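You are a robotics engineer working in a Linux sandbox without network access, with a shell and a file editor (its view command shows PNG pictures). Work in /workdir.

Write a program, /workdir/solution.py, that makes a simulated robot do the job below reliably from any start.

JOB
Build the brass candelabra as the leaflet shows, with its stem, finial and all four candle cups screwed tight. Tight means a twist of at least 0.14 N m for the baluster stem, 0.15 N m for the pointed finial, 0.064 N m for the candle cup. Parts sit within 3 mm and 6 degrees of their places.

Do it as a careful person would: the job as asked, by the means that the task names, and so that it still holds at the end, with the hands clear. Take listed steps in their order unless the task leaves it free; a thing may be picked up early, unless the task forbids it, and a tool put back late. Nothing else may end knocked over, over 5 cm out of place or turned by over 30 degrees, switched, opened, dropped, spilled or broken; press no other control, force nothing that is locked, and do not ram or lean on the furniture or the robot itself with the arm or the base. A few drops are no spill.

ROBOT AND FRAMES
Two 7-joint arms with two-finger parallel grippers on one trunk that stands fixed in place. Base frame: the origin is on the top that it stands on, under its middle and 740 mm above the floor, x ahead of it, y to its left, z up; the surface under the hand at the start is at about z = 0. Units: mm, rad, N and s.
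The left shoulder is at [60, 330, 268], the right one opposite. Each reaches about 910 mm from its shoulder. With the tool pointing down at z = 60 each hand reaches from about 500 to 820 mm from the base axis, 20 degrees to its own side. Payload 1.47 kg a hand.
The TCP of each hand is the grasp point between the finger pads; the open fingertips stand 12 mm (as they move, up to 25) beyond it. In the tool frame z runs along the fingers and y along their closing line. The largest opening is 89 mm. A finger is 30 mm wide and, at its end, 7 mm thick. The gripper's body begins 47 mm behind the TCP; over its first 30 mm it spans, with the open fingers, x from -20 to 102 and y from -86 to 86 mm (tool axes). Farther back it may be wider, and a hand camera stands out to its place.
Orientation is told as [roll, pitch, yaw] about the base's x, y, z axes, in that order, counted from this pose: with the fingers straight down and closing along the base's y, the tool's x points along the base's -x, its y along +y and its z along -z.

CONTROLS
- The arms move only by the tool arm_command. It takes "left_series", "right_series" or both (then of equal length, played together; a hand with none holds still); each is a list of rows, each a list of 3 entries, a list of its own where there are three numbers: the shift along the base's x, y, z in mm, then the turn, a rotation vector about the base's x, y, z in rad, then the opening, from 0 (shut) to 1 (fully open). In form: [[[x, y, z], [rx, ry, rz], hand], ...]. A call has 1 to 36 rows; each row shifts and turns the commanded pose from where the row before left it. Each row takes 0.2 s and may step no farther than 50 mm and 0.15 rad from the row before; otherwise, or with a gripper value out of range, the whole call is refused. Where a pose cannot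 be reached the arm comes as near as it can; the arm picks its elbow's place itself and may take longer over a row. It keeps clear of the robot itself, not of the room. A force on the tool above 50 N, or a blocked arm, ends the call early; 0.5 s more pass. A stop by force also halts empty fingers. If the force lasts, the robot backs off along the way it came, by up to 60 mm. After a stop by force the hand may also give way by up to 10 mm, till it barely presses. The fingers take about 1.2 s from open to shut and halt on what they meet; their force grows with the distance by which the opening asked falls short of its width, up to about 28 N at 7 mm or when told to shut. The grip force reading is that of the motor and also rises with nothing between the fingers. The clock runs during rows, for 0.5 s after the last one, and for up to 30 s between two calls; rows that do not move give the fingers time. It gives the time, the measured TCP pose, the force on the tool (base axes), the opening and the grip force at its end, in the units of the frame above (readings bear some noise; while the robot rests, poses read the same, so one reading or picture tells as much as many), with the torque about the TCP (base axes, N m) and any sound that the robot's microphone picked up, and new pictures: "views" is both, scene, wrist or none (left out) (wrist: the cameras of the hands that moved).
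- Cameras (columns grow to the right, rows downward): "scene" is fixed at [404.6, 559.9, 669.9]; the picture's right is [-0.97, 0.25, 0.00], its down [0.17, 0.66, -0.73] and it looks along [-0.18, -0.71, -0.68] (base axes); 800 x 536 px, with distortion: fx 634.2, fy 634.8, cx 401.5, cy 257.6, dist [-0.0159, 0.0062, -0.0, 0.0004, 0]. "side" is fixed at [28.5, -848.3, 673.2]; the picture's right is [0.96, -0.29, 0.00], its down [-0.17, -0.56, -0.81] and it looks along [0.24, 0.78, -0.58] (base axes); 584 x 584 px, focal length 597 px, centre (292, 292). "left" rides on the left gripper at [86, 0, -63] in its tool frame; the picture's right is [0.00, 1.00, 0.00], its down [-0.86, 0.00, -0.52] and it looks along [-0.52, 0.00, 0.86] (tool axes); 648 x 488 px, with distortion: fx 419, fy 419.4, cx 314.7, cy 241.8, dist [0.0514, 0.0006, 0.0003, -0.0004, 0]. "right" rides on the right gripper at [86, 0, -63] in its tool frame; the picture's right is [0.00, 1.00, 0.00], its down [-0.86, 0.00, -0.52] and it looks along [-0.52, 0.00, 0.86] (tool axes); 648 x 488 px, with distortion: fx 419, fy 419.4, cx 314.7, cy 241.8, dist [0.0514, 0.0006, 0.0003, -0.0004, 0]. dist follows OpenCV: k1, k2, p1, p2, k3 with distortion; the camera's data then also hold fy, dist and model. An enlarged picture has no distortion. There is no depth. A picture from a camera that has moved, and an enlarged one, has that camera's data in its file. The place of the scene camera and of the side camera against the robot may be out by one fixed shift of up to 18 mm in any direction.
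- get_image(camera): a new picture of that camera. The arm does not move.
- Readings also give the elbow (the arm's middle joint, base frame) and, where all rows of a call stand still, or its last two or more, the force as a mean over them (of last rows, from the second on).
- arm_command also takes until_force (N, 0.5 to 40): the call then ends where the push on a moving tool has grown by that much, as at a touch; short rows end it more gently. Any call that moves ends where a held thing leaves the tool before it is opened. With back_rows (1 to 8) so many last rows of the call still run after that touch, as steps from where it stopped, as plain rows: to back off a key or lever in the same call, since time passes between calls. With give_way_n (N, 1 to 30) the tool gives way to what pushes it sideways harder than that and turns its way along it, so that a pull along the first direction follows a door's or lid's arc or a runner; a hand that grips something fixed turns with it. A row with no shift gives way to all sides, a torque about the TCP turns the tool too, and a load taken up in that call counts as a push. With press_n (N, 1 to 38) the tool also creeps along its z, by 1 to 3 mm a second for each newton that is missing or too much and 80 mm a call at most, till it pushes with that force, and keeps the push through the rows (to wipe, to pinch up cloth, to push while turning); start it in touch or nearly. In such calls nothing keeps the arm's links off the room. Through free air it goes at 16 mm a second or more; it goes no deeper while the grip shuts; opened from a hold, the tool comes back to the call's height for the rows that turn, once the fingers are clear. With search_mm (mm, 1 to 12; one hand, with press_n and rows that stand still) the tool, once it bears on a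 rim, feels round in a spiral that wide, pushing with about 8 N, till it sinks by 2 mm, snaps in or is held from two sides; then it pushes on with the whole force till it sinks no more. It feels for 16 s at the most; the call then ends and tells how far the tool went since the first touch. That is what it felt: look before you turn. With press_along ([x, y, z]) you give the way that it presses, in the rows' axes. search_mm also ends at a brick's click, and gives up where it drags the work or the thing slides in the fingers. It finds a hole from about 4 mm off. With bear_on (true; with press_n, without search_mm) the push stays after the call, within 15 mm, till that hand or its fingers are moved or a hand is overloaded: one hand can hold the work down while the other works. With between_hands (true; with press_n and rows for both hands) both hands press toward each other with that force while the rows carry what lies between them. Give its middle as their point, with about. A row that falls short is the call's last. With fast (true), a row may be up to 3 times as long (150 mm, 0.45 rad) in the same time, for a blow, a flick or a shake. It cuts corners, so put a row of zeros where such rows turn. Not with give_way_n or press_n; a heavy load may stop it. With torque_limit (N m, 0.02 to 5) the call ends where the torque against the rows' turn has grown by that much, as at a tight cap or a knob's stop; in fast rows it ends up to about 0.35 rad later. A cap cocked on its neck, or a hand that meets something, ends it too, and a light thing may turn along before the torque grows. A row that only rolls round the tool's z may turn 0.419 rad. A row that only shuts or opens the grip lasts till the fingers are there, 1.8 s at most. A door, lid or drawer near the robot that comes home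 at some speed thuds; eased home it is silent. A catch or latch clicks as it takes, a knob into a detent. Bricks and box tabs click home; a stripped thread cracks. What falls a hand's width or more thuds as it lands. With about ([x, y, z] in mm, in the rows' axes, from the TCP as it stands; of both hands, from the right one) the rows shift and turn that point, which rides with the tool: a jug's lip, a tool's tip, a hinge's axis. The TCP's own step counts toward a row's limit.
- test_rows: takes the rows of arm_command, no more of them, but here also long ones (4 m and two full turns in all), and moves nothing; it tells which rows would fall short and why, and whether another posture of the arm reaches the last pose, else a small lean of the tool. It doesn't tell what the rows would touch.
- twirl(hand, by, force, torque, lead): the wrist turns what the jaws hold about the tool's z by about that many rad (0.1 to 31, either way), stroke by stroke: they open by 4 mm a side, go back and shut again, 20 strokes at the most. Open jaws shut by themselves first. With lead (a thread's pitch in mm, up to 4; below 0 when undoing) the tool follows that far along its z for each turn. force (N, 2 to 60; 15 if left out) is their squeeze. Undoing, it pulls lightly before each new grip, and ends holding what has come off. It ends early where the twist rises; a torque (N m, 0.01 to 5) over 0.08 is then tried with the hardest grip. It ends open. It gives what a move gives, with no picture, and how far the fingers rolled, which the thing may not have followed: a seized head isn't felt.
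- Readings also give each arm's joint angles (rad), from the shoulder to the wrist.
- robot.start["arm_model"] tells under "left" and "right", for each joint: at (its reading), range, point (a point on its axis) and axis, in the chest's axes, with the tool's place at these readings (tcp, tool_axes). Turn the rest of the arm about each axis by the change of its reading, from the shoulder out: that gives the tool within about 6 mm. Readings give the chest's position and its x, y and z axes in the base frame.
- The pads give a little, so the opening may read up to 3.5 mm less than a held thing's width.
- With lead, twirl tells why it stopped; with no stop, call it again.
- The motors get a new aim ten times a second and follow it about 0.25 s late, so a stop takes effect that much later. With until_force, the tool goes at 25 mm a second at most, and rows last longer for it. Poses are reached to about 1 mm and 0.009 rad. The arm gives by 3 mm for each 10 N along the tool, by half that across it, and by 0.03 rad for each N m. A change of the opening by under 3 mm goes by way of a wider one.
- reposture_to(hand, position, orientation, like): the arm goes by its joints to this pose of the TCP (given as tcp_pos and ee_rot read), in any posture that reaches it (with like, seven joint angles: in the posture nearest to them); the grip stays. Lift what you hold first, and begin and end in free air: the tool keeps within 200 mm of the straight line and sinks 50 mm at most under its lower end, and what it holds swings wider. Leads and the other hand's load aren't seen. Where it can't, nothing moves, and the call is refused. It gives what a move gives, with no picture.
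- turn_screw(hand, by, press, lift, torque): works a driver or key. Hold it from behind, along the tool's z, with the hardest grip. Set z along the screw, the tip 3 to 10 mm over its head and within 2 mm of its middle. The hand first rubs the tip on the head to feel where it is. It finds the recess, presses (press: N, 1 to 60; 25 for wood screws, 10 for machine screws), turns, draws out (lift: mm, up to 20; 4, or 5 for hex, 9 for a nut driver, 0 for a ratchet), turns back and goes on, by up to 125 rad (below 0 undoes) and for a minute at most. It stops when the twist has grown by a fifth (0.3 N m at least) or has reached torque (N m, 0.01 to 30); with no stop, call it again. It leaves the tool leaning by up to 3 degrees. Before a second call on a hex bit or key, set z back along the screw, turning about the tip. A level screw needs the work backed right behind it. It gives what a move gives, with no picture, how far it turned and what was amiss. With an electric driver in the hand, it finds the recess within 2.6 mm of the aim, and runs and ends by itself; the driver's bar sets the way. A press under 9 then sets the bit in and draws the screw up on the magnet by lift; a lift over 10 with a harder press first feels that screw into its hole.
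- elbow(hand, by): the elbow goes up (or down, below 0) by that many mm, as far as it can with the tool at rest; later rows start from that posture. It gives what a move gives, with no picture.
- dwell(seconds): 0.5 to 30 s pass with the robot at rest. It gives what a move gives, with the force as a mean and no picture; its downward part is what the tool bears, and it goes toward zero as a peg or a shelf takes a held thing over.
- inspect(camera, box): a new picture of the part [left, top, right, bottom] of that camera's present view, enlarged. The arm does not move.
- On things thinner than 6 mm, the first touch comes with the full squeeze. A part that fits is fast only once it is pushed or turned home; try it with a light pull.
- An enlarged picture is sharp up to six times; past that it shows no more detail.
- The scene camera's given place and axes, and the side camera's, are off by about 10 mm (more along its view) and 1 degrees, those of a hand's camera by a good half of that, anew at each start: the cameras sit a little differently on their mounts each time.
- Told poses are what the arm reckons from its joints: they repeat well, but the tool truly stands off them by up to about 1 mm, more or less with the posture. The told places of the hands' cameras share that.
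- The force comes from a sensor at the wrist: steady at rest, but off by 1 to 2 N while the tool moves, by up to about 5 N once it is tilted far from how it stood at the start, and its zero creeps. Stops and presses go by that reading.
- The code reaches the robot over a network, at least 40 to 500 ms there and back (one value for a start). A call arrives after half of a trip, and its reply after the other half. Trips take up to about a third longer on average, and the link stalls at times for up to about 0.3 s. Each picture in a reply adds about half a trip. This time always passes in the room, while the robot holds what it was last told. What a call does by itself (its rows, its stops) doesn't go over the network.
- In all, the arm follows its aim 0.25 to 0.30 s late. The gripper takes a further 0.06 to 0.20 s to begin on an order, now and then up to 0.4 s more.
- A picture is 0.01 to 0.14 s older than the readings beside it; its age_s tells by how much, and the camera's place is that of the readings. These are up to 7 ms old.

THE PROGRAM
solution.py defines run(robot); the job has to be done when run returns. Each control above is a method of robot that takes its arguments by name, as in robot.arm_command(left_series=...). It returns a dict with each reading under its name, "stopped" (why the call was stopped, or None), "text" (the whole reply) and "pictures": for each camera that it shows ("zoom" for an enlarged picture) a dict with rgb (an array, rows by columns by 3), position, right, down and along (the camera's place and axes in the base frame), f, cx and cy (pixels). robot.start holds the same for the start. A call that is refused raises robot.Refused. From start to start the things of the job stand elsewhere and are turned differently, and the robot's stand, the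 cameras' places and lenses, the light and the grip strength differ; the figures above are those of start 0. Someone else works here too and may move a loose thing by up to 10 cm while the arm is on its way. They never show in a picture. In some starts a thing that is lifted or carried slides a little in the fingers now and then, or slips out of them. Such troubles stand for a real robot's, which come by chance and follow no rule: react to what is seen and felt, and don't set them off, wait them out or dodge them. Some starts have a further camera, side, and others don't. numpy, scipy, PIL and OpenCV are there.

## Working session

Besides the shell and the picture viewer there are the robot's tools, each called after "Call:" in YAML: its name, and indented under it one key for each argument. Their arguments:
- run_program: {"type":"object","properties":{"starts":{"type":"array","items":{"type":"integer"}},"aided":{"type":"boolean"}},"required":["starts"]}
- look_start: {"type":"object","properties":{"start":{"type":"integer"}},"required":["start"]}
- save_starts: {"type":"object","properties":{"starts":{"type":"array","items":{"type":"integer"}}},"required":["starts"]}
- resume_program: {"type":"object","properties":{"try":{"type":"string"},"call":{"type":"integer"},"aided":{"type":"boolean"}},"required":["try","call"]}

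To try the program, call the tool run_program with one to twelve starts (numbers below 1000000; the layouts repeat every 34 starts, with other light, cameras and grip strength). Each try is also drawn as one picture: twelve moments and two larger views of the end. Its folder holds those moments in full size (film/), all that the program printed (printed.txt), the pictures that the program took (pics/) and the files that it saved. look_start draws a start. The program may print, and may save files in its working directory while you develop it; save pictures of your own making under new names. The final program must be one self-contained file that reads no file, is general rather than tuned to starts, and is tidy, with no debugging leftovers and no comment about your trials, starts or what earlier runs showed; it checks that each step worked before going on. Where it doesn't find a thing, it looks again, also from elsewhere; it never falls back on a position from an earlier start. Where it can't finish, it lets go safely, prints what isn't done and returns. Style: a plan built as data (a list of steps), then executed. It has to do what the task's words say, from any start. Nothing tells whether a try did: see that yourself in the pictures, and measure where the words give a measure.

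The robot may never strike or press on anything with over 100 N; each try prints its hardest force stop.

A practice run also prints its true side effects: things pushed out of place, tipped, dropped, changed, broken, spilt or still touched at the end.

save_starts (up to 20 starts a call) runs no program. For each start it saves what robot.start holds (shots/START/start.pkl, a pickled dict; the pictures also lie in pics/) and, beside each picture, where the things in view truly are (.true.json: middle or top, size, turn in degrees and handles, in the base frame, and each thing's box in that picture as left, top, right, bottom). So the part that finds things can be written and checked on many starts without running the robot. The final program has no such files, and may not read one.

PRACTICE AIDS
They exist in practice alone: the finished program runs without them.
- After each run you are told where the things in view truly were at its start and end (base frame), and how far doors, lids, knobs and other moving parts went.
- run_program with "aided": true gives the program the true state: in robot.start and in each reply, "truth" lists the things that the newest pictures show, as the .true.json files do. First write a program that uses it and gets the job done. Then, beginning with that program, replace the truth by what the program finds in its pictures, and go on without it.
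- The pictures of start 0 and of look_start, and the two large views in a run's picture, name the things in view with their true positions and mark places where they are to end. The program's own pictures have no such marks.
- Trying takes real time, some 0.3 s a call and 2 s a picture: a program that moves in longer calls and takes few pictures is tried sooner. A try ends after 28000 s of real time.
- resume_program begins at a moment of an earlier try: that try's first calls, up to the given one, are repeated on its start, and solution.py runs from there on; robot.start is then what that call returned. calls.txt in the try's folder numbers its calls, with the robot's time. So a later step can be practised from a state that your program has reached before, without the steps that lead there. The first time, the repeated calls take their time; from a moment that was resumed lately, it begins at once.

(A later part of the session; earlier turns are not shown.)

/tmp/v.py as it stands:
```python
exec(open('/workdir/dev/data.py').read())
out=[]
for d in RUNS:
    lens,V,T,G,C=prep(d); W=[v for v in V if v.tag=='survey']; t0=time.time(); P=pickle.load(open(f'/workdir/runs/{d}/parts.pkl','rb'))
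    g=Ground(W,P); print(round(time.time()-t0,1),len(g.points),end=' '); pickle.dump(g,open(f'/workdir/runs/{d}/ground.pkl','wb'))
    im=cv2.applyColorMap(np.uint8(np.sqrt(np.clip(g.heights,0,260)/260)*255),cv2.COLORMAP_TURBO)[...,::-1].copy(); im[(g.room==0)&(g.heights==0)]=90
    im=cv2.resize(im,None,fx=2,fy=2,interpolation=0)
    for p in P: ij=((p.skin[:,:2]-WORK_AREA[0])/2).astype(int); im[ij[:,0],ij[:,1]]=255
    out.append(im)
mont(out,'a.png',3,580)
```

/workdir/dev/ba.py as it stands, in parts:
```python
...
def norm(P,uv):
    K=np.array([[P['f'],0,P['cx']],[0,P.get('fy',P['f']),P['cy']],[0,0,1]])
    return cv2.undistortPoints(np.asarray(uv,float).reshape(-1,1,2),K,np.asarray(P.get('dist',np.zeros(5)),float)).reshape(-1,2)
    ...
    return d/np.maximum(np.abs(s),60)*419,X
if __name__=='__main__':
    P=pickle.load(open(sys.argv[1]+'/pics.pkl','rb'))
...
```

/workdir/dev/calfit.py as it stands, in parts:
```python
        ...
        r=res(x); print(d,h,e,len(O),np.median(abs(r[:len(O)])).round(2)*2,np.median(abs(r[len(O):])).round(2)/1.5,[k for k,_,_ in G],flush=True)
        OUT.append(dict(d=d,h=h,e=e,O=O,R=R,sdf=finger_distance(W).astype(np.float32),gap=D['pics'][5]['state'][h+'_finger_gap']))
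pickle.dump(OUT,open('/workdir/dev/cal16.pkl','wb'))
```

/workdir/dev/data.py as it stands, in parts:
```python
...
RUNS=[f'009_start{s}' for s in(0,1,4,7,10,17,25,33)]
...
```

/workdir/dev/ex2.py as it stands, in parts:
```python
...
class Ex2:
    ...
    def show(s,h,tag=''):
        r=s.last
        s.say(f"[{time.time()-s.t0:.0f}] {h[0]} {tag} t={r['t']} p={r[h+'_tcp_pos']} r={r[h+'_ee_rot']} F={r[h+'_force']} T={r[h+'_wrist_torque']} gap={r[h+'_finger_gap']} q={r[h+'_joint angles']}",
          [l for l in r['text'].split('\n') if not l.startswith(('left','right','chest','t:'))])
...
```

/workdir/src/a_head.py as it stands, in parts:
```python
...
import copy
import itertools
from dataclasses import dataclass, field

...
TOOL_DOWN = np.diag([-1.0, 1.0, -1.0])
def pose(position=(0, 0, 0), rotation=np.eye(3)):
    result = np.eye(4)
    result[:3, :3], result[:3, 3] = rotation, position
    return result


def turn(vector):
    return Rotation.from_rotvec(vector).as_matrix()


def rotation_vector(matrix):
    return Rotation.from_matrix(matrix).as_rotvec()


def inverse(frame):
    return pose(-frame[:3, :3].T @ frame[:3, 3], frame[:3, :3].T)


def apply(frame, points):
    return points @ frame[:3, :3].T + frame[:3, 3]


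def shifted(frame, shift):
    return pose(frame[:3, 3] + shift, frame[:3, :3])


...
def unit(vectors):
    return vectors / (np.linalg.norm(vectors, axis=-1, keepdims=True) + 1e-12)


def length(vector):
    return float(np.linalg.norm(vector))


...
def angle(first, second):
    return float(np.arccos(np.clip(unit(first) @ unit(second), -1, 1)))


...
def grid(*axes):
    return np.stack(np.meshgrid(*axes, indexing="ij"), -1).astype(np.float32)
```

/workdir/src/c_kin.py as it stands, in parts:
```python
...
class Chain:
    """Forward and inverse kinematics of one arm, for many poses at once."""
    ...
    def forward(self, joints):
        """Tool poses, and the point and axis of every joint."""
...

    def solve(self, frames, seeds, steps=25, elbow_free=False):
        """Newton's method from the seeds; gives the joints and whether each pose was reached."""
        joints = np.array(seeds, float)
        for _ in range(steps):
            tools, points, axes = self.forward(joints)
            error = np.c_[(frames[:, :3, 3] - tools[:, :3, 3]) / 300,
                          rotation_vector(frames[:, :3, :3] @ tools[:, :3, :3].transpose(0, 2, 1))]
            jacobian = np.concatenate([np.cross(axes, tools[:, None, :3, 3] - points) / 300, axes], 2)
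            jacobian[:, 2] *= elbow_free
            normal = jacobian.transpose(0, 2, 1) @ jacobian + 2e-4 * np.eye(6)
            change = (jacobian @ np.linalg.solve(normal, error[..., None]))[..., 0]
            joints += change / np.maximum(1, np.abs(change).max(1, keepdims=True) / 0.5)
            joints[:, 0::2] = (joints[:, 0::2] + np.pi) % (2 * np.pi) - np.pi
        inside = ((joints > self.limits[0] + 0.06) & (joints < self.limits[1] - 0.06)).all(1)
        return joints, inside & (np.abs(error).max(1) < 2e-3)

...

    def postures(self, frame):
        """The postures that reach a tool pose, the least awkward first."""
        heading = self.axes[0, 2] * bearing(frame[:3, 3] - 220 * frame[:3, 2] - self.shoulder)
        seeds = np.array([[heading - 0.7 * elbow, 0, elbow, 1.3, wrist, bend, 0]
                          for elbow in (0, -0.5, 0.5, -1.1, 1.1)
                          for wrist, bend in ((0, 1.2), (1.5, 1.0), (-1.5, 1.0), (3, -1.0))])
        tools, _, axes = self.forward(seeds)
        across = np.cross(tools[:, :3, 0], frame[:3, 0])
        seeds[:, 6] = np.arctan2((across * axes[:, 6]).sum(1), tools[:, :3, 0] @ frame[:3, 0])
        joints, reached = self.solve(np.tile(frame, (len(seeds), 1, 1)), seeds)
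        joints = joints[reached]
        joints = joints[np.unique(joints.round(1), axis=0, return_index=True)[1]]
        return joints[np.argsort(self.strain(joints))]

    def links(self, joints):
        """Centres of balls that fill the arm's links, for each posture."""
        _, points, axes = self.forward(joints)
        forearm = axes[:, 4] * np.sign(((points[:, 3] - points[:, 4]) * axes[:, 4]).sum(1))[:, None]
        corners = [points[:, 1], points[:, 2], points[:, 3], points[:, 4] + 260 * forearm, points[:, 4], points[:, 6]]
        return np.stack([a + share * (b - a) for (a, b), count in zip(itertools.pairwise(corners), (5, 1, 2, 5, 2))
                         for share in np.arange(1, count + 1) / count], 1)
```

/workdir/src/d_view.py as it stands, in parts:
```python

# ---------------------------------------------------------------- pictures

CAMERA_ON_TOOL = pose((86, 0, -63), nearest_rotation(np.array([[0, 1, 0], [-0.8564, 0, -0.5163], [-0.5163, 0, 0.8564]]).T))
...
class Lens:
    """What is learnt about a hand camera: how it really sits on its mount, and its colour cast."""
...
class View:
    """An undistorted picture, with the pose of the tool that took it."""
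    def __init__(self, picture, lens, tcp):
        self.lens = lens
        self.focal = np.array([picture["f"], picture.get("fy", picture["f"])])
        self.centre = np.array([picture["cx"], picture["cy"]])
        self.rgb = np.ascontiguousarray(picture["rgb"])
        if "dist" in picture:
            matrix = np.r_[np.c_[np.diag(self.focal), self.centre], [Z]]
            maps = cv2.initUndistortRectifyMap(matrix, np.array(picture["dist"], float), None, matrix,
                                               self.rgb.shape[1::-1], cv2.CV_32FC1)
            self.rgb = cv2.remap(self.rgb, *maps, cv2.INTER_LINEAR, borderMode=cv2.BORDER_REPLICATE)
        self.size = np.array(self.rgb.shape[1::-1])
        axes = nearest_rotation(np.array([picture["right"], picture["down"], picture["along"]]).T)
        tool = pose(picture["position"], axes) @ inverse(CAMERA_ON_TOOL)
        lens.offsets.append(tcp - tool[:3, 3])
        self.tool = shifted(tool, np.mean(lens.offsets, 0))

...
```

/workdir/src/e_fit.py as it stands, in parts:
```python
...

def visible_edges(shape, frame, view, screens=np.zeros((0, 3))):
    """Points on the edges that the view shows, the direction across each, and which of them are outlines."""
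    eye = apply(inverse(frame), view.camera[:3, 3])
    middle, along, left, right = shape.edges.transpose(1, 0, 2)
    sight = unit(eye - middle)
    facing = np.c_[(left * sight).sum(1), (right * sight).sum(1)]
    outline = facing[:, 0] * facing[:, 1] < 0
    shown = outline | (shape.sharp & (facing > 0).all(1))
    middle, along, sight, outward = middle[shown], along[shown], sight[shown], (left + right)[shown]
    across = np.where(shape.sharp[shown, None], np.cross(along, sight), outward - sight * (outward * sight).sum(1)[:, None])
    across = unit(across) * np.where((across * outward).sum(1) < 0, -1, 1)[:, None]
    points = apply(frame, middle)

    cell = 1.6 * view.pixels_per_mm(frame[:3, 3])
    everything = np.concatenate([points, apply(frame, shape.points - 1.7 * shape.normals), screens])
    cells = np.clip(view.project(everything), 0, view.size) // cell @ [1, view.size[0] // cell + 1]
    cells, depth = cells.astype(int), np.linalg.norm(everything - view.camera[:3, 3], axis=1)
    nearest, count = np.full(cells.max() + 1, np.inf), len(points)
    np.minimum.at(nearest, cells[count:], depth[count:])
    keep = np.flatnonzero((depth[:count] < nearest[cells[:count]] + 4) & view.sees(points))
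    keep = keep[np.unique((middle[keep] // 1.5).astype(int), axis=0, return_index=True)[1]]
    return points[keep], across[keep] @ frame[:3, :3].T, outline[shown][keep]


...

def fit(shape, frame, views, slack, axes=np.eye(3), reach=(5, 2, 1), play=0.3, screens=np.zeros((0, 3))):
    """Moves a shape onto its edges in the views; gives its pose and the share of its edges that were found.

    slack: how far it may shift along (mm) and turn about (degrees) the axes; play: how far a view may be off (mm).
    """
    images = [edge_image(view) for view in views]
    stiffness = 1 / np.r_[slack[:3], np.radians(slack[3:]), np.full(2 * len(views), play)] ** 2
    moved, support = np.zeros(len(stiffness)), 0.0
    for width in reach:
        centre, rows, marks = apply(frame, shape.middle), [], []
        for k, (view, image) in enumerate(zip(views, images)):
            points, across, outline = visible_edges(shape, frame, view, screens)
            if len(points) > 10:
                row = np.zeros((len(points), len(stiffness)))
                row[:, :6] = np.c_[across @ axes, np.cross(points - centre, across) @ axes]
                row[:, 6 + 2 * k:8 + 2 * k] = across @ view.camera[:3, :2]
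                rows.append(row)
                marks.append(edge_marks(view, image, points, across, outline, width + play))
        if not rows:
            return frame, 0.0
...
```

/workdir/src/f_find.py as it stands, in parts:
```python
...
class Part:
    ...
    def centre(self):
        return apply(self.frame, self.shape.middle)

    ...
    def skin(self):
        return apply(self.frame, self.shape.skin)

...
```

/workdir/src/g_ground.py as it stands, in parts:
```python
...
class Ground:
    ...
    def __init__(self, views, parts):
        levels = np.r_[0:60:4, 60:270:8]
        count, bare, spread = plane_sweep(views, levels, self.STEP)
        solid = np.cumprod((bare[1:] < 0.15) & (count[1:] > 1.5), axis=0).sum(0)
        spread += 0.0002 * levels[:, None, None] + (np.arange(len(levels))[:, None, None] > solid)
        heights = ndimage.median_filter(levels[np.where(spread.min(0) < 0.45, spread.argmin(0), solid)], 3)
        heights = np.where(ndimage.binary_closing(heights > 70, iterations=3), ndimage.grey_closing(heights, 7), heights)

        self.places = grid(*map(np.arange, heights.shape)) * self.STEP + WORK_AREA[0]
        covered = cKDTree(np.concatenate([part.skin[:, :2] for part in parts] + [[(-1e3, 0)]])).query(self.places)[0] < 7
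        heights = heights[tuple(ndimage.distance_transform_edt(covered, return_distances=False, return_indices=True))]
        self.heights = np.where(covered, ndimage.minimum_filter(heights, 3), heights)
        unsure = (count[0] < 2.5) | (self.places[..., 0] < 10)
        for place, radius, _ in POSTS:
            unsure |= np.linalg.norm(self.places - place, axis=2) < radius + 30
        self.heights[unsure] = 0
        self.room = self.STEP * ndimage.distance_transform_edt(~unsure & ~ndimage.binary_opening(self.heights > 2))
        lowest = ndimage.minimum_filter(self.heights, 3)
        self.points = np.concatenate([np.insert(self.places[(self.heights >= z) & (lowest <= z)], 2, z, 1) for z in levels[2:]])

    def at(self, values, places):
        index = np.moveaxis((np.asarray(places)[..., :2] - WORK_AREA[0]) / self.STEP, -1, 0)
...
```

View /workdir/view/a.png

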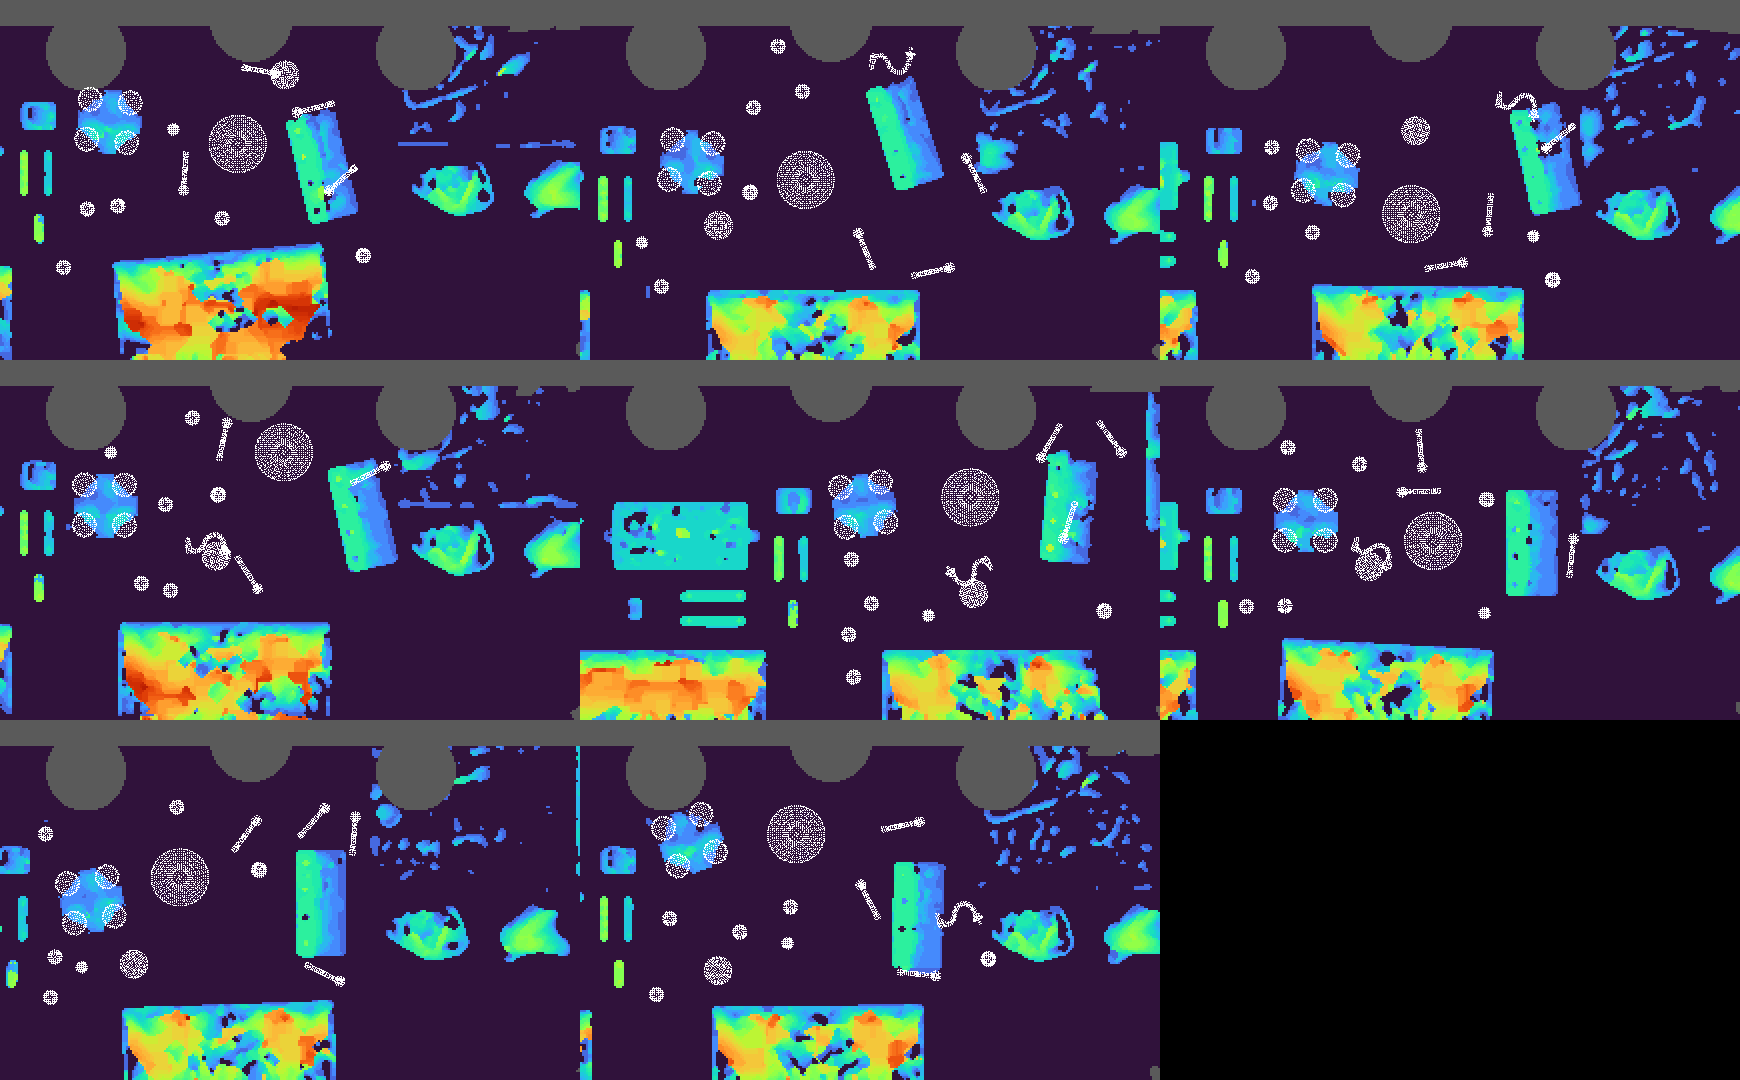

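```bash
cd /workdir; python - <<'E'
s=open('/workdir/src/g_ground.py').read()
s=s.replace('''        solid = np.cumprod((bare[1:] < 0.15) & (count[1:] > 1.5), axis=0).sum(0)
''','''        solid = np.cumprod((bare[1:] < 0.15) & (count[1:] > 1.5), axis=0).sum(0)
        hull = ndimage.median_filter(levels[np.cumprod(bare[1:] < 0.15, axis=0).sum(0)], 3)
''')
s=s.replace('''        heights = np.where(ndimage.binary_closing(heights > 70, iterations=3), ndimage.grey_closing(heights, 7), heights)
''','''        tall = ndimage.binary_dilation(cv2.blur(np.float32(heights > 80), (15, 15)) > 0.3, iterations=6)
        heights = np.where(tall, hull, heights)
''')
s=s.replace('''        lowest = ndimage.minimum_filter(self.heights, 3)
        self.points = np.concatenate([np.insert(self.places[(self.heights >= z) & (lowest <= z)], 2, z, 1) for z in levels[2:]])
''','''        lowest = ndimage.minimum_filter(self.heights, 3)
        self.points = np.concatenate([np.insert(self.places[(self.heights >= z) & (lowest <= z)], 2, z, 1)[::1 if z < 50 else 3]
                                      for z in levels[2:]])
''')
open('/workdir/src/g_ground.py','w').write(s)
s=open('/workdir/src/d_view.py').read()
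s=s.replace('''        self.lens = lens
        self.focal''','''        self.lens, self.screens = lens, np.zeros((0, 3))
        self.focal''')
open('/workdir/src/d_view.py','w').write(s)
s=open('/workdir/src/e_fit.py').read()
s=s.replace("def visible_edges(shape, frame, view, screens=np.zeros((0, 3))):","def visible_edges(shape, frame, view):")
s=s.replace("1.7 * shape.normals), screens])","1.7 * shape.normals), view.screens])")
s=s.replace(", play=0.3, screens=np.zeros((0, 3))):",", play=0.3):").replace("visible_edges(shape, frame, view, screens)","visible_edges(shape, frame, view)")
open('/workdir/src/e_fit.py','w').write(s)
E
cat > src/h_hand.py <<'E'


# ---------------------------------------------------------------- one arm with its gripper and camera

FULL_GAP = 89.0


class Setback(Exception):
    """A step did not work out, and may be tried again."""


class Slipped(Setback):
    """The part has left the fingers."""


def fingertip(gap):
    """How far the fingertips stand beyond the TCP."""
    return np.interp(gap, (0, 30, 48, 56, 70, 89), (25, 24.5, 22.5, 21.5, 18, 12))


def gripper_boxes(gap):
    """Boxes (lowest and highest corners) that hold the gripper, in the tool's frame folded onto y > 0; the fingers come first."""
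    pad, tip = gap / 2, fingertip(gap)
    return np.float32([[(-15, pad, tip - 8), (15, pad + 8, tip)], [(-16, pad, tip - 44), (16, pad + 14, tip - 8)],
                       [(-15, pad, -35), (15, pad + 26, tip - 44)], [(-15, 8, -75), (15, 55 + 0.35 * gap, -35)],
                       [(-22, -1, -80), (22, 54, -45)], [(-38, -1, -165), (38, 54, -80)], [(-42, -1, -260), (42, 42, -165)],
                       [(72, -1, -104), (112, 17, -60)], [(36, -1, -130), (80, 16, -88)], [(-58, -1, -125), (-33, 16, -79)]])


def between(start, end, count):
    """Poses evenly spaced from one pose (left out) to another."""
    shares = np.arange(1, count + 1)[:, None] / count
    frames = np.tile(np.eye(4), (count, 1, 1))
    frames[:, :3, 3] = start[:3, 3] + shares * (end - start)[:3, 3]
    frames[:, :3, :3] = turn(shares * rotation_vector(end[:3, :3] @ start[:3, :3].T)) @ start[:3, :3]
    return frames


def rows_through(frames, step):
    rows = []
    for start, end in itertools.pairwise(frames):
        shift, twist = (end - start)[:3, 3], rotation_vector(end[:3, :3] @ start[:3, :3].T)
        count = int(max(length(shift) / step, length(twist) / 0.14)) + 1
        rows += [(shift / count, twist / count)] * count
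    return rows


class Hand:
    STILL = (np.zeros(3), np.zeros(3))

    def __init__(self, robot, side):
        self.robot, self.side, self.outward = robot, side, 1 if side == "left" else -1
        self.chain, self.lens = Chain(robot.start, side), Lens()
        self.opening, self.held, self.hold, self.parked = 1.0, None, None, False
        self.read(robot.start)

    def read(self, reply):
        position, angles, self.force, self.torque, self.gap, self.joints = (
            np.array(reply[f"{self.side}_{name}"], float)
            for name in ("tcp_pos", "ee_rot", "force", "wrist_torque", "finger_gap", "joint angles"))
        self.tool = pose(position, Rotation.from_euler("xyz", angles).as_matrix() @ TOOL_DOWN)
        self.stopped = reply.get("stopped")
        if self.held:
            self.held.frame = self.tool @ self.hold
        trace(self, reply)  # DEV

    def series(self, rows):
        return {f"{self.side}_series": [[shift.tolist(), twist.tolist(), self.opening] for shift, twist in rows]}

    def command(self, rows, **options):
        """Plays the rows (shift, turn); tells whether they ran to their end."""
        self.parked = False
        for first in range(0, len(rows), 36):
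            self.read(self.robot.arm_command(**self.series(rows[first:first + 36]), **options))
            self.check_hold()
            if self.stopped:
                return False
        return True

    def check_hold(self):
        stopped = self.stopped
        if self.held and stopped and "changed by" not in stopped and "torque" not in stopped:
            self.read(self.robot.dwell(seconds=1.2))
            self.stopped = stopped
        if self.held and self.gap < 2.5:
            kind, self.held = self.held.kind, None
            raise Slipped(f"the {kind} has slipped out of the fingers")

    def move(self, *frames, step=45.0, guard=None, settle=0):
        """Goes through the poses in straight lines; with a guard (N), a touch ends the move. Tells whether it arrived."""
        options = {"until_force": guard} if guard else {}
        ran = self.command(rows_through([self.tool, *frames], step) + [self.STILL] * settle, **options)
        return ran and self.is_at(frames[-1])

    def go(self, *frames, **options):
        if not self.move(*frames, **options):
            raise Setback(f"the {self.side} hand did not get there ({self.stopped or 'out of reach'})")

    def is_at(self, frame):
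        return length((frame - self.tool)[:3, 3]) < 4 and length(rotation_vector(frame[:3, :3] @ self.tool[:3, :3].T)) < 0.04

    def can_move(self, *frames):
        rows = rows_through([self.tool, *frames], 45)
        if len(rows) > 36:
            rows = [((end - start)[:3, 3], rotation_vector(end[:3, :3] @ start[:3, :3].T))
                    for start, end in itertools.pairwise([self.tool, *frames])]
        text = self.robot.test_rows(**self.series(rows))["text"]
        note("test", text[:200])  # DEV
        return "fall short" not in text

    def swing(self, frame, joints):
        """Goes to a pose by the joints; tells whether it arrived."""
        self.parked = False
        angles = Rotation.from_matrix(frame[:3, :3] @ TOOL_DOWN).as_euler("xyz")
        try:
            self.read(self.robot.reposture_to(hand=self.side, position=frame[:3, 3].tolist(), orientation=angles.tolist(),
                                              like=joints.tolist()))
        except self.robot.Refused as refusal:
            note("refused", refusal)  # DEV
            return False
        self.check_hold()
        return self.is_at(frame)

    def set_gap(self, gap):
        self.opening = float(np.clip(gap / FULL_GAP, 0, 1))
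        self.command([self.STILL])

    def let_go(self, gap):
        self.held = None
        self.set_gap(gap)

    def roll_room(self, way):
        """How far the last joint can roll the tool about its z (way 1) or back (way -1)."""
        _, _, axes = self.chain.forward(self.joints[None])
        way *= np.sign(axes[0, 6] @ self.tool[:3, 2])
        return float(self.chain.limits[1, 6] - way * self.joints[6])

    def view(self, point=None, radius=None):
        """A picture of the hand's camera, enlarged round a point if one is given."""
        if point is None:
            return View(self.robot.get_image(camera=self.side)["pictures"][self.side], self.lens, self.tool[:3, 3])
        whole = self.robot.start["pictures"][self.side]
        local, size = apply(inverse(self.tool @ CAMERA_ON_TOOL @ self.lens.mount), point), np.array(whole["rgb"].shape[1::-1])
        middle = local[:2] / max(local[2], 1) * whole["f"] + (whole["cx"], whole["cy"])
        half = size / 2 * np.clip(2 * radius * whole["f"] / max(local[2], 1) / size[1], 1 / 6, 1)
        middle = np.clip(middle, half, size - half)
        box = np.round([*(middle - half), *(middle + half)]).astype(int).tolist()
        return View(self.robot.inspect(camera=self.side, box=box)["pictures"]["zoom"], self.lens, self.tool[:3, 3])

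    def finger_points(self):
        """Points all over the fingers, to tell what they hide."""
        points = np.concatenate([grid(*(np.arange(a + 1, b, 1.4) for a, b in zip(low, high))).reshape(-1, 3)
                                 for low, high in gripper_boxes(float(self.gap))[:2]])
        return apply(self.tool, np.concatenate([points, points * [1, -1, 1]]))
E
cat > src/i_plan.py <<'E'


# ---------------------------------------------------------------- planning grasps and routes

SAFE_HEIGHT = 330.0
STEPS_ROUND = np.arange(24) * np.pi / 12


@dataclass(frozen=True)
class Pinch:
    """Where the pads may close on a part: across the axis through a point, the fingertips reaching `depth` past it."""
    point: tuple
    width: float
    depth: float
    axis: tuple = (0, 0, 1)
    sides: int = 24
    cost: float = 0.0


PINCHES = {
    "foot": [Pinch((0, 0, 42), 7.6, 6.5)],
    "stem": [Pinch((0, 0, 104), 26, 26), Pinch((0, 0, 42), 29.6, 9, cost=3)],
    "hub": [Pinch((0, 0, 9), 55.8, 5)],
    "finial": [Pinch((0, 0, 41), 23.6, 10), Pinch((0, 0, 41), 23.6, 6, cost=1)],
    "pan": [Pinch((0, 0, 9), 47.5, 7), Pinch((0, 0, 9), 47.5, 3.5, cost=2)],
    "cup": [Pinch((0, 0, 33), 28, 13), Pinch((0, 0, 30), 27, 8, cost=1)],
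    "arm": [Pinch((24, 0, 26), 8.6, 7.5, sides=2), Pinch((21, 0, 28.5), 8.6, 3.5, sides=2, cost=1.5),
            Pinch((10, 0, 27), 11, 7, sides=2, cost=1.5), Pinch((71.7, 0, 44.5), 20, 6, sides=2, cost=5),
            Pinch((32, 0, 18), 8.6, 4.5, axis=(0.68, 0, -0.73), cost=2.5),
            Pinch((32, 0, 18), 8.6, 2.5, axis=(0.68, 0, -0.73), cost=3.5)],
}


@dataclass(frozen=True, eq=False)
class Grasp:
    tool: np.ndarray  # the tool's pose in the part's frame
    pinch: Pinch

    @property
    def gap(self):
        """The opening with which the fingers come and go."""
        return self.pinch.width + (11 if self.pinch.width < 15 else 14)


def box_distances(frame, gap, points):
    """The distance of each point from the fingers (first row) and from the rest of the gripper; negative within."""
    local = np.float32(apply(inverse(frame), points))
    local[:, 1] = np.abs(local[:, 1])
    boxes = gripper_boxes(gap)[:, :, None]
    distances = np.maximum(boxes[:, 0] - local, local - boxes[:, 1]).max(2)
    return np.array([distances[:2].min(0), distances[2:].min(0)])


@functools.cache
def grasps_of(kind):
    """Every grasp on a kind of part in which only the pads meet it."""
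    grasps = []
    for pinch in PINCHES[kind]:
        axis = unit(np.array(pinch.axis, float))
        for side, lean in itertools.product(np.arange(pinch.sides) * 2 * np.pi / pinch.sides, STEPS_ROUND):
            closing = turn(axis * side) @ Y
            along = turn(closing * lean) @ -axis
            tcp = pinch.point - along * (fingertip(pinch.width) - pinch.depth)
            grasp = Grasp(pose(tcp, np.c_[np.cross(closing, along), closing, along]), pinch)
            if box_distances(grasp.tool, grasp.gap, SHAPES[kind].skin).min() > 1.5:
                grasps.append(grasp)
    return grasps


def lean_of(frame):
    return angle(frame[:3, 2], -Z)


def lean_cost(frame):
    return 1.5 * lean_of(frame) + 1.5 * lean_of(frame) ** 2


@dataclass
class Route:
    """The way down to a tool pose: from a gate in free air, by a pose to look from."""
    hand: Hand
    gate: np.ndarray
    hover: np.ndarray
    end: np.ndarray
    joints: np.ndarray  # at the gate
    cost: float


class Planner:
    """Rates tool poses and routes among the ground and some parts."""

    def __init__(self, ground, parts, dead_ends):
        self.ground, self.dead_ends = ground, dead_ends
        posts = [np.c_[place + radius * np.c_[np.cos(STEPS_ROUND), np.sin(STEPS_ROUND)], np.full(24, z)]
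                 for place, radius, height in POSTS for z in range(10, height, 12)]
        self.hard = cKDTree(np.concatenate([part.skin for part in parts] + posts))
        self.soft = cKDTree(ground.points)
        self.room = cKDTree(np.concatenate([part.skin for part in parts] + [ground.points]))

    def crowding(self, frame, gap, load=None, gap_at_end=None):
        """The cost of having the gripper (with the points of a load) at a pose; infinite where it would hit a part."""
        corners = np.concatenate([grid(*box.T).reshape(-1, 3) for box in gripper_boxes(gap)[:8]])
        corners[:8, 2] += fingertip(gap_at_end or gap) - fingertip(gap)
        heights = frame[2, 3] + corners[:, 0] * frame[2, 0] - np.abs(corners[:, 1] * frame[2, 1]) + corners[:, 2] * frame[2, 2]
        if heights[:16].min() < 1.2 or heights[16:].min() < 12:
            return np.inf
        cost = 0.0
        for tree, hit in ((self.hard, np.inf), (self.soft, 2.0)):
            near = tree.data[tree.query_ball_point(apply(frame, np.array([15, 0, -100])), 175)]
            if len(near):
                margins = box_distances(frame, gap, near) - np.array([[1.0], [5.0]])
                worst = margins.min()
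                cost += 2 * max(0, 1 - max(worst, 0) / 8) ** 2 + (hit * (1 + np.sum(margins < -1) / 8) if worst < 0 else 0)
            if load is not None and tree.query(apply(frame, load), distance_upper_bound=5)[0].min() < 5:
                cost += 3 * hit
        return cost

    def posture_costs(self, hand, joints):
        """The cost of each posture: its strain, and how near the links come to the table, the things on it and the robot."""
        links = hand.chain.links(joints)
        cost = hand.chain.strain(joints) + 4 * np.maximum(0, 0.3 - np.abs(joints[:, 5]))
        room = np.minimum(self.room.query(links[:, 5:], distance_upper_bound=100)[0], links[:, 5:, 2]).min(1)
        cost += np.where(room < 58, np.inf, np.maximum(0, 85 - room) / 10)
        for place, radius, height in POSTS:
            own = place[1] * hand.outward > 0
            apart = np.hypot(np.linalg.norm(links[:, 8:, :2] - place, axis=2), np.maximum(links[:, 8:, 2] - height, 0)).min(1)
            needed = 150 if own else 160 if place[1] else 110
            cost += np.where(apart < needed - 25, np.inf, np.maximum(0, needed + 15 - apart) / 8)
        return cost

    def postures(self, hand, frames):
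        """The best posture for each tool pose, and its cost."""
        joints, reached = hand.chain.solve_anew(np.array(frames))
        costs = np.full(reached.shape, np.inf)
        if reached.any():
            costs[reached] = self.posture_costs(hand, joints[reached])
        for i, frame in enumerate(frames):
            if any(side == hand.side and length((frame - end)[:3, 3]) < 40 and (frame[:3, :3] * end[:3, :3]).sum() > 2.9
                   for side, end in self.dead_ends):
                costs[i] = np.inf
        return joints[np.arange(len(frames)), costs.argmin(1)], costs.min(1)

    def follow(self, hand, start, end, joints, gap, load=None):
        """The posture after a straight move and the move's worst cost."""
        frames = between(start, end, int(max(length((end - start)[:3, 3]) / 30, angle(start[:3, 0], end[:3, 0]) / 0.3)) + 1)
        postures = []
        for frame in frames:
            solved, reached = hand.chain.solve(frame[None], joints[None], steps=8)
            if not reached[0] or np.abs(solved[0] - joints).max() > 0.8:
                return joints, np.inf
            joints = solved[0]
            postures.append(joints)
        return joints, self.posture_costs(hand, np.array(postures)).max() + max(self.crowding(frame, gap, load) for frame in frames)

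    def route(self, hand, end, joints, gap, backs, load=None):
        """The first clear way out from a tool pose, backing off by one of the given shifts and then rising; or None."""
        for back in backs:
            hover = shifted(end, back)
            at_hover, cost = self.follow(hand, end, hover, joints, gap)
            if np.isinf(cost) or np.isinf(self.crowding(hover, gap, load)):
                continue
            rise, inward = max(SAFE_HEIGHT - hover[2, 3], 1), unit((hand.chain.shoulder - hover[:3, 3]) * [1, 1, 0])
            for shift in (rise * Z, rise * Z - 0.5 * rise * end[:3, 2] * [1, 1, 0], rise * Z + 0.5 * rise * inward, rise * Z - 0.5 * rise * inward):
                at_gate, more = self.follow(hand, hover, shifted(hover, shift), at_hover, gap, load)
                if more < cost + 4:
                    return Route(hand, shifted(hover, shift), hover, end, at_gate, max(cost, more))
        return None

    def best_route(self, hand, grasp, goals, load, clearing):
        """The cheapest route that brings a part, held with this grasp, down onto one of the goals (pose, cost); and that goal."""
        ends = [goal @ grasp.tool for goal, _ in goals]
        joints, costs = self.postures(hand, ends)
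        costs += [cost for _, cost in goals]
        best = (None, None)
        for i in np.argsort(costs)[:12]:
            if np.isinf(costs[i]) or (best[0] and costs[i] > best[0].cost - 0.5):
                break
            crowding = self.crowding(ends[i], grasp.gap, gap_at_end=grasp.pinch.width)
            backs = [(clearing + height) * Z for height in (55, 80, 30)]
            route = self.route(hand, ends[i], joints[i], grasp.gap, backs, load) if np.isfinite(crowding) else None
            if route:
                route.cost = max(route.cost, costs[i] - goals[i][1] + crowding) + goals[i][1]
                if not best[0] or route.cost < best[0].cost:
                    best = (route, goals[i][0])
        return best

    def transfer(self, hands, part, goals, clearing):
        """The cheapest way to take a part to one of the goals: (cost, grasp, route to it, route to the goal, goal), or None."""
        picks = []
        for grasp in grasps_of(part.kind):
            end = part.frame @ grasp.tool
            if lean_of(end) < 1.1 and (not goals or min(lean_of(goal @ grasp.tool) for goal, _ in goals[:1] + goals[-1:]) < 2.0):
                at_goal = min(lean_cost(goal @ grasp.tool) + 3 * max(0, -(goal @ grasp.tool)[2, 0]) for goal, _ in goals[:1] + goals[-1:]) if goals else 0
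                picks.append((grasp.pinch.cost + lean_cost(end) + 0.6 * at_goal, grasp, end))
        picks.sort(key=lambda pick: pick[0])
        queue, best, order = [], None, itertools.count()
        for _ in range(60):
            while picks and (not queue or picks[0][0] < queue[0][0]):
                batch, picks = picks[:48], picks[48:]
                batch = [(cost + self.crowding(end, grasp.gap, gap_at_end=grasp.pinch.width), grasp, end) for cost, grasp, end in batch]
                batch = [pick for pick in batch if np.isfinite(pick[0])]
                for hand in hands if batch else ():
                    for (cost, grasp, end), joints, strain in zip(batch, *self.postures(hand, [pick[2] for pick in batch])):
                        if np.isfinite(strain):
                            heapq.heappush(queue, (cost + strain, next(order), strain, hand, grasp, end, joints))
            if not queue or (best and queue[0][0] > best[0] - 1):
                break
            cost, _, strain, hand, grasp, end, joints = heapq.heappop(queue)
            load = apply(inverse(grasp.tool), part.shape.skin[:150])
            fetch = self.route(hand, end, joints, grasp.gap, [-back * end[:3, 2] for back in (130, 190, 80)], load)
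            if fetch and not goals:
                return cost, grasp, fetch, None, None
            if fetch:
                bring, goal = self.best_route(hand, grasp, goals, load, clearing)
                total = cost + 0.5 * max(0, fetch.cost - strain) + (bring.cost if bring else np.inf)
                if bring and (not best or total < best[0]):
                    best = (total, grasp, fetch, bring, goal)
                elif not bring:
                    alike = [entry for entry in queue if entry[3] is hand and part.kind != "arm" and abs(entry[4].tool[2, :3] - grasp.tool[2, :3]).max() < 0.01]
                    queue = sorted(entry for entry in queue if not any(entry is other for other in alike))
        return best
E
python - <<'E'
s=open('/workdir/src/a_head.py').read()
s=s.replace("import itertools\n","import functools\nimport heapq\nimport itertools\n")
open('/workdir/src/a_head.py','w').write(s)
s=open('/workdir/src/c_kin.py').read()
i=s.index('    def postures(self'); j=s.index('    def links(self')
s=s[:i]+'''    def solve_anew(self, frames):
        """Several postures for each pose, from seeds with the elbow and the wrist set differently, and which of them reach it."""
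        wrists = frames[:, :3, 3] - 220 * frames[:, :3, 2] - self.shoulder
        seeds = np.tile([[-0.7 * elbow, 0, elbow, 1.3, wrist, bend, 0.0] for elbow, wrist, bend in
                         ((0, 0, 1.2), (0, 1.5, 1), (0, -1.5, 1), (0, 0, -1), (0.7, 0, 1.2), (-0.7, 0, 1.2))], (len(frames), 1, 1))
        seeds[..., 0] += self.axes[0, 2] * np.arctan2(wrists[:, 1], wrists[:, 0])[:, None]
        frames, seeds, shape = np.repeat(frames, seeds.shape[1], 0), seeds.reshape(-1, 7), seeds.shape
        tools, _, axes = self.forward(seeds)
        seeds[:, 6] = np.arctan2((np.cross(tools[:, :3, 0], frames[:, :3, 0]) * axes[:, 6]).sum(1), (tools * frames)[:, :3, 0].sum(1))
        joints, reached = self.solve(frames, seeds)
        return joints.reshape(shape), reached.reshape(shape[:2])

    def posture(self, frame):
        """The least awkward posture that reaches a pose."""
        joints, reached = self.solve_anew(frame[None])
        return joints[0, np.argmin(self.strain(joints[0]) + 100 * ~reached[0])]

'''+s[j:]
s=s.replace("def solve(self, frames, seeds, steps=25, elbow_free=False):","def solve(self, frames, seeds, steps=20):").replace("jacobian[:, 2] *= elbow_free","jacobian[:, 2] = 0").replace('''"""Newton's method from the seeds; gives''','''"""Newton's method from the seeds, whose third joint is kept; gives''')
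s=s.replace('''            normal = jacobian.transpose''','''            if np.abs(error).max() < 1e-3:
                break
            normal = jacobian.transpose''')
open('/workdir/src/c_kin.py','w').write(s)
E
cat > dev/plantest.py <<'E'
exec(open('/workdir/dev/data.py').read())
trace=note=lambda *a:None
class R: start=pickle.load(open('/workdir/shots/0/start.pkl','rb'))
hands=[Hand(R,s) for s in('left','right')]
def desc(r):
    if not r: return 'NONE'
    c,g,f,b,goal=r; return f"{c:.1f}{f.hand.side[0]} p{PINCHES[p.kind].index(g.pinch)} {np.degrees(lean_of(f.end)):.0f}>{np.degrees(lean_of(b.end)):.0f}"
if __name__=='__main__':
  for d in RUNS[int(sys.argv[1])::2]:
    P=pickle.load(open(f'/workdir/runs/{d}/parts.pkl','rb')); g=pickle.load(open(f'/workdir/runs/{d}/ground.pkl','rb')); print(d,end=' '); t0=time.time()
    for p in P:
        if p.kind=='foot': continue
        site=pose((330,0,139)); hub=Part('hub',site); extra=[hub,Part('finial',shifted(site,18*Z))] if p.kind=='arm' else []
        goals=[(site@pose(19*Q@X+Z,Q),0) for Q in QUARTERS] if p.kind=='arm' else [(site@pose((0,0,0),turn(Z*a)),0) for a in STEPS_ROUND]
        pl=Planner(g,[q for q in P if q is not p and not(p.kind=='arm' and q.kind in('hub','stem','finial') and length(q.centre-p.centre)>70)]+extra,[]); r=pl.transfer(hands,p,goals,17)
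        if not r or r[0]>2.5: print(f"{p.kind}{p.centre[:2].round().astype(int)}t{np.degrees(p.tilt):.0f}:{desc(r)}",end=' | ')
    print(round(time.time()-t0),'s',flush=True)
E
python /tmp/v.py; python dev/plantest.py 0 > /tmp/o0 2>&1 & python dev/plantest.py 1; wait; cat /tmp/o0
```

```text
3.1 18710 2.7 19534 2.7 21234 2.7 19446 2.9 26330 3.2 21849 2.6 19206 2.9 20525 009_start1 arm[ 77 125]t83:NONE | 6 s
009_start7 finial[ 145 -279]t0:3.1l p0 30>30 | arm[390  -3]t1:32.7r p4 20>21 | arm[187 241]t0:7.5r p3 30>30 | arm[336 -84]t71:NONE | 6 s
009_start17 hub[373 -81]t0:NONE | arm[349 -75]t57:NONE | 4 s
009_start33 pan[ 149 -258]t0:3.9l p0 15>15 | pan[ 177 -333]t0:3.7l p0 15>15 | arm[319  77]t1:3.6r p4 11>11 | arm[468 178]t1:5.0r p3 1>0 | arm[357 259]t78:NONE | 5 s
009_start0 pan[ 245 -247]t0:2.9l p1 0>0 | pan[ 158 -319]t0:5.1l p0 30>30 | hub[110  70]t0:NONE | arm[321 181]t10:2.6r p0 10>0 | arm[102  24]t21:5.7l p4 31>21 | 8 s
009_start4 arm[490  73]t0:5.5l p4 20>21 | arm[174 215]t74:NONE | 4 s
009_start10 arm[285 477]t1:9.5l p3 15>15 | arm[126 439]t0:7.1l p0 30>30 | arm[378 278]t112:14.6r p5 25>91 | 6 s
009_start25 5 s
```

```bash
cd /workdir; cat > /tmp/v.py <<'E'
import sys; sys.argv=['x']
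exec(open('/workdir/dev/plantest.py').read().split("if __name__")[0])
print({k:len(grasps_of(k)) for k in SHAPES})
for d in ('009_start1','009_start7','009_start17','009_start33','009_start4'):
    P=pickle.load(open(f'/workdir/runs/{d}/parts.pkl','rb')); g=pickle.load(open(f'/workdir/runs/{d}/ground.pkl','rb'))
    p=max(P,key=lambda p:p.tilt); pl=Planner(g,[q for q in P if q is not p],[]); print(d,p.skin[:,2].min().round(1),apply(p.frame,np.array([32,0,18.])))
    site=pose((330,0,139)); goals=[(site@pose(19*Q@X+Z,Q),0) for Q in QUARTERS]; pl2=Planner(g,[Part('hub',site),Part('finial',shifted(site,18*Z))],[])
    L=[]
    for gr in grasps_of('arm'):
        e=p.frame@gr.tool
        if lean_of(e)<1.1: L.append((pl.crowding(e,gr.gap,gap_at_end=gr.pinch.width)+lean_cost(e),gr,e))
    L.sort(key=lambda l:l[0]); print(len(L),sum(np.isfinite(l[0]) for l in L))
    for c,gr,e in L[:4]:
        ends=[G@gr.tool for G,_ in goals]
        print('  ',round(c,1),PINCHES['arm'].index(gr.pinch),gr.tool[2,:3],[pl.postures(h,[e])[1].round(1) for h in hands],round(pl2.crowding(ends[0],gr.gap),1),[pl2.postures(h,ends)[1].round(1) for h in hands])
E
python /tmp/v.py | sed 's/array//g'
```

```text
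{'foot': 24, 'stem': 856, 'hub': 576, 'finial': 1152, 'arm': 456, 'pan': 1152, 'cup': 1152}
009_start1 -0.8 [ 86.89 116.95   6.  ]
58 0
   inf 4 [ 0.1   0.34 -0.93] [([0.8]), ([0.7])] 0.9 [([0.1, 0.1, 0.3, 0.2]), ([0.2, 0.1, 0.1, 0.2])]
   inf 4 [ 0.18  0.48 -0.86] [([0.8]), ([1.1])] inf [([0.2, 0.1, 0.5, 0.4]), ([0.4, 0.2, 0.1, 0.4])]
   inf 4 [ 0.39  0.48 -0.78] [([1.3]), ([2.6])] inf [([0.1, 0.2, 1. , 1.1]), ([0.8, 0.4, 0.2, 0.9])]
   inf 4 [ 0.46  0.59 -0.66] [([1.3]), ([inf])] inf [([0.4, 0.2, 0.9, 3.1]), ([0.9, 0.8, 0.1, 0.9])]
009_start7 -0.3 [327.13 -91.63  11.67]
62 0
   inf 4 [-0.55  0.66  0.52] [([inf]), ([inf])] inf [([3.4, inf, 5.8, inf]), ([inf,  6., inf, inf])]
   inf 4 [-0.63  0.68  0.37] [([inf]), ([inf])] inf [([1.5, 4.8, inf, inf]), ([inf, 2.2, 1.9, inf])]
   inf 4 [-0.71  0.68  0.19] [([inf]), ([inf])] inf [([0.8, 2.3, 2.7, inf]), ([inf, 5.4, 2.1, inf])]
   inf 4 [-0.75  0.66  0.02] [([inf]), ([inf])] 8.7 [([1.1, 2.7, 5.7, inf]), ([inf, 1.5, inf, inf])]
009_start17 -2.8 [338.33 -78.58   9.61]
122 0
   inf 0 [ 0.  0. -1.] [([inf]), ([inf])] 1.1 [([0., 0., 0., 0.]), ([0., 0., 0., 0.])]
   inf 0 [ 0.26  0.   -0.97] [([inf]), ([inf])] 0.2 [([0.1, 0.1, 0.2, 0.1]), ([0.1, 0.1, 0.2, 0.1])]
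   inf 0 [ 0.5   0.   -0.87] [([inf]), ([inf])] 0.0 [([0.2, 0.5, 0.4, 0.1]), ([0.2, 0.1, 0.4, 0.5])]
   inf 0 [-0.5   0.   -0.87] [([inf]), ([2.3])] inf [([0.4, 0.1, 0.2, 0.4]), ([0.4, 0.4, 0.2, 0.1])]
009_start33 -2.2 [349.85 248.65   8.77]
54 4
   0.5 5 [-0.73  0.68  0.  ] [([2.5]), ([0.2])] inf [([0.9, 5.2, 0.3, inf]), ([inf, inf, 1.8, inf])]
   0.5 5 [ 0.73 -0.68  0.  ] [([3.2]), ([0.2])] inf [([0.9, 5.2, 0.3, inf]), ([inf, inf, 1.8, inf])]
   0.6 5 [ 0.66 -0.66 -0.36] [([0.6]), ([0.])] inf [([0.8, 1.1, 0.2, inf]), ([0.9, 4.9, 1.1, inf])]
   0.6 5 [-0.66  0.66 -0.36] [([0.6]), ([0.])] inf [([0.8, 1.1, 0.2, inf]), ([0.3, 3.7, 1.1, inf])]
009_start4 -0.1 [163.69 210.01   8.59]
62 2
   13.1 5 [ 0.73 -0.66 -0.18] [([8.3]), ([inf])] inf [([1.2, 2. , 0.8, inf]), ([inf, 5.9, 6.2, inf])]
   15.1 5 [ 0.66 -0.66 -0.36] [([inf]), ([0.4])] inf [([0.8, 1.1, 0.2, inf]), ([0.9, 4.9, 1.1, inf])]
   inf 4 [-0.55  0.66  0.52] [([inf]), ([inf])] inf [([2.9, inf, inf, inf]), ([inf,  6., inf, inf])]
   inf 4 [-0.63  0.68  0.37] [([inf]), ([inf])] inf [([0.7, 3.8, inf, inf]), ([inf, 1.3, 1.9, inf])]
```

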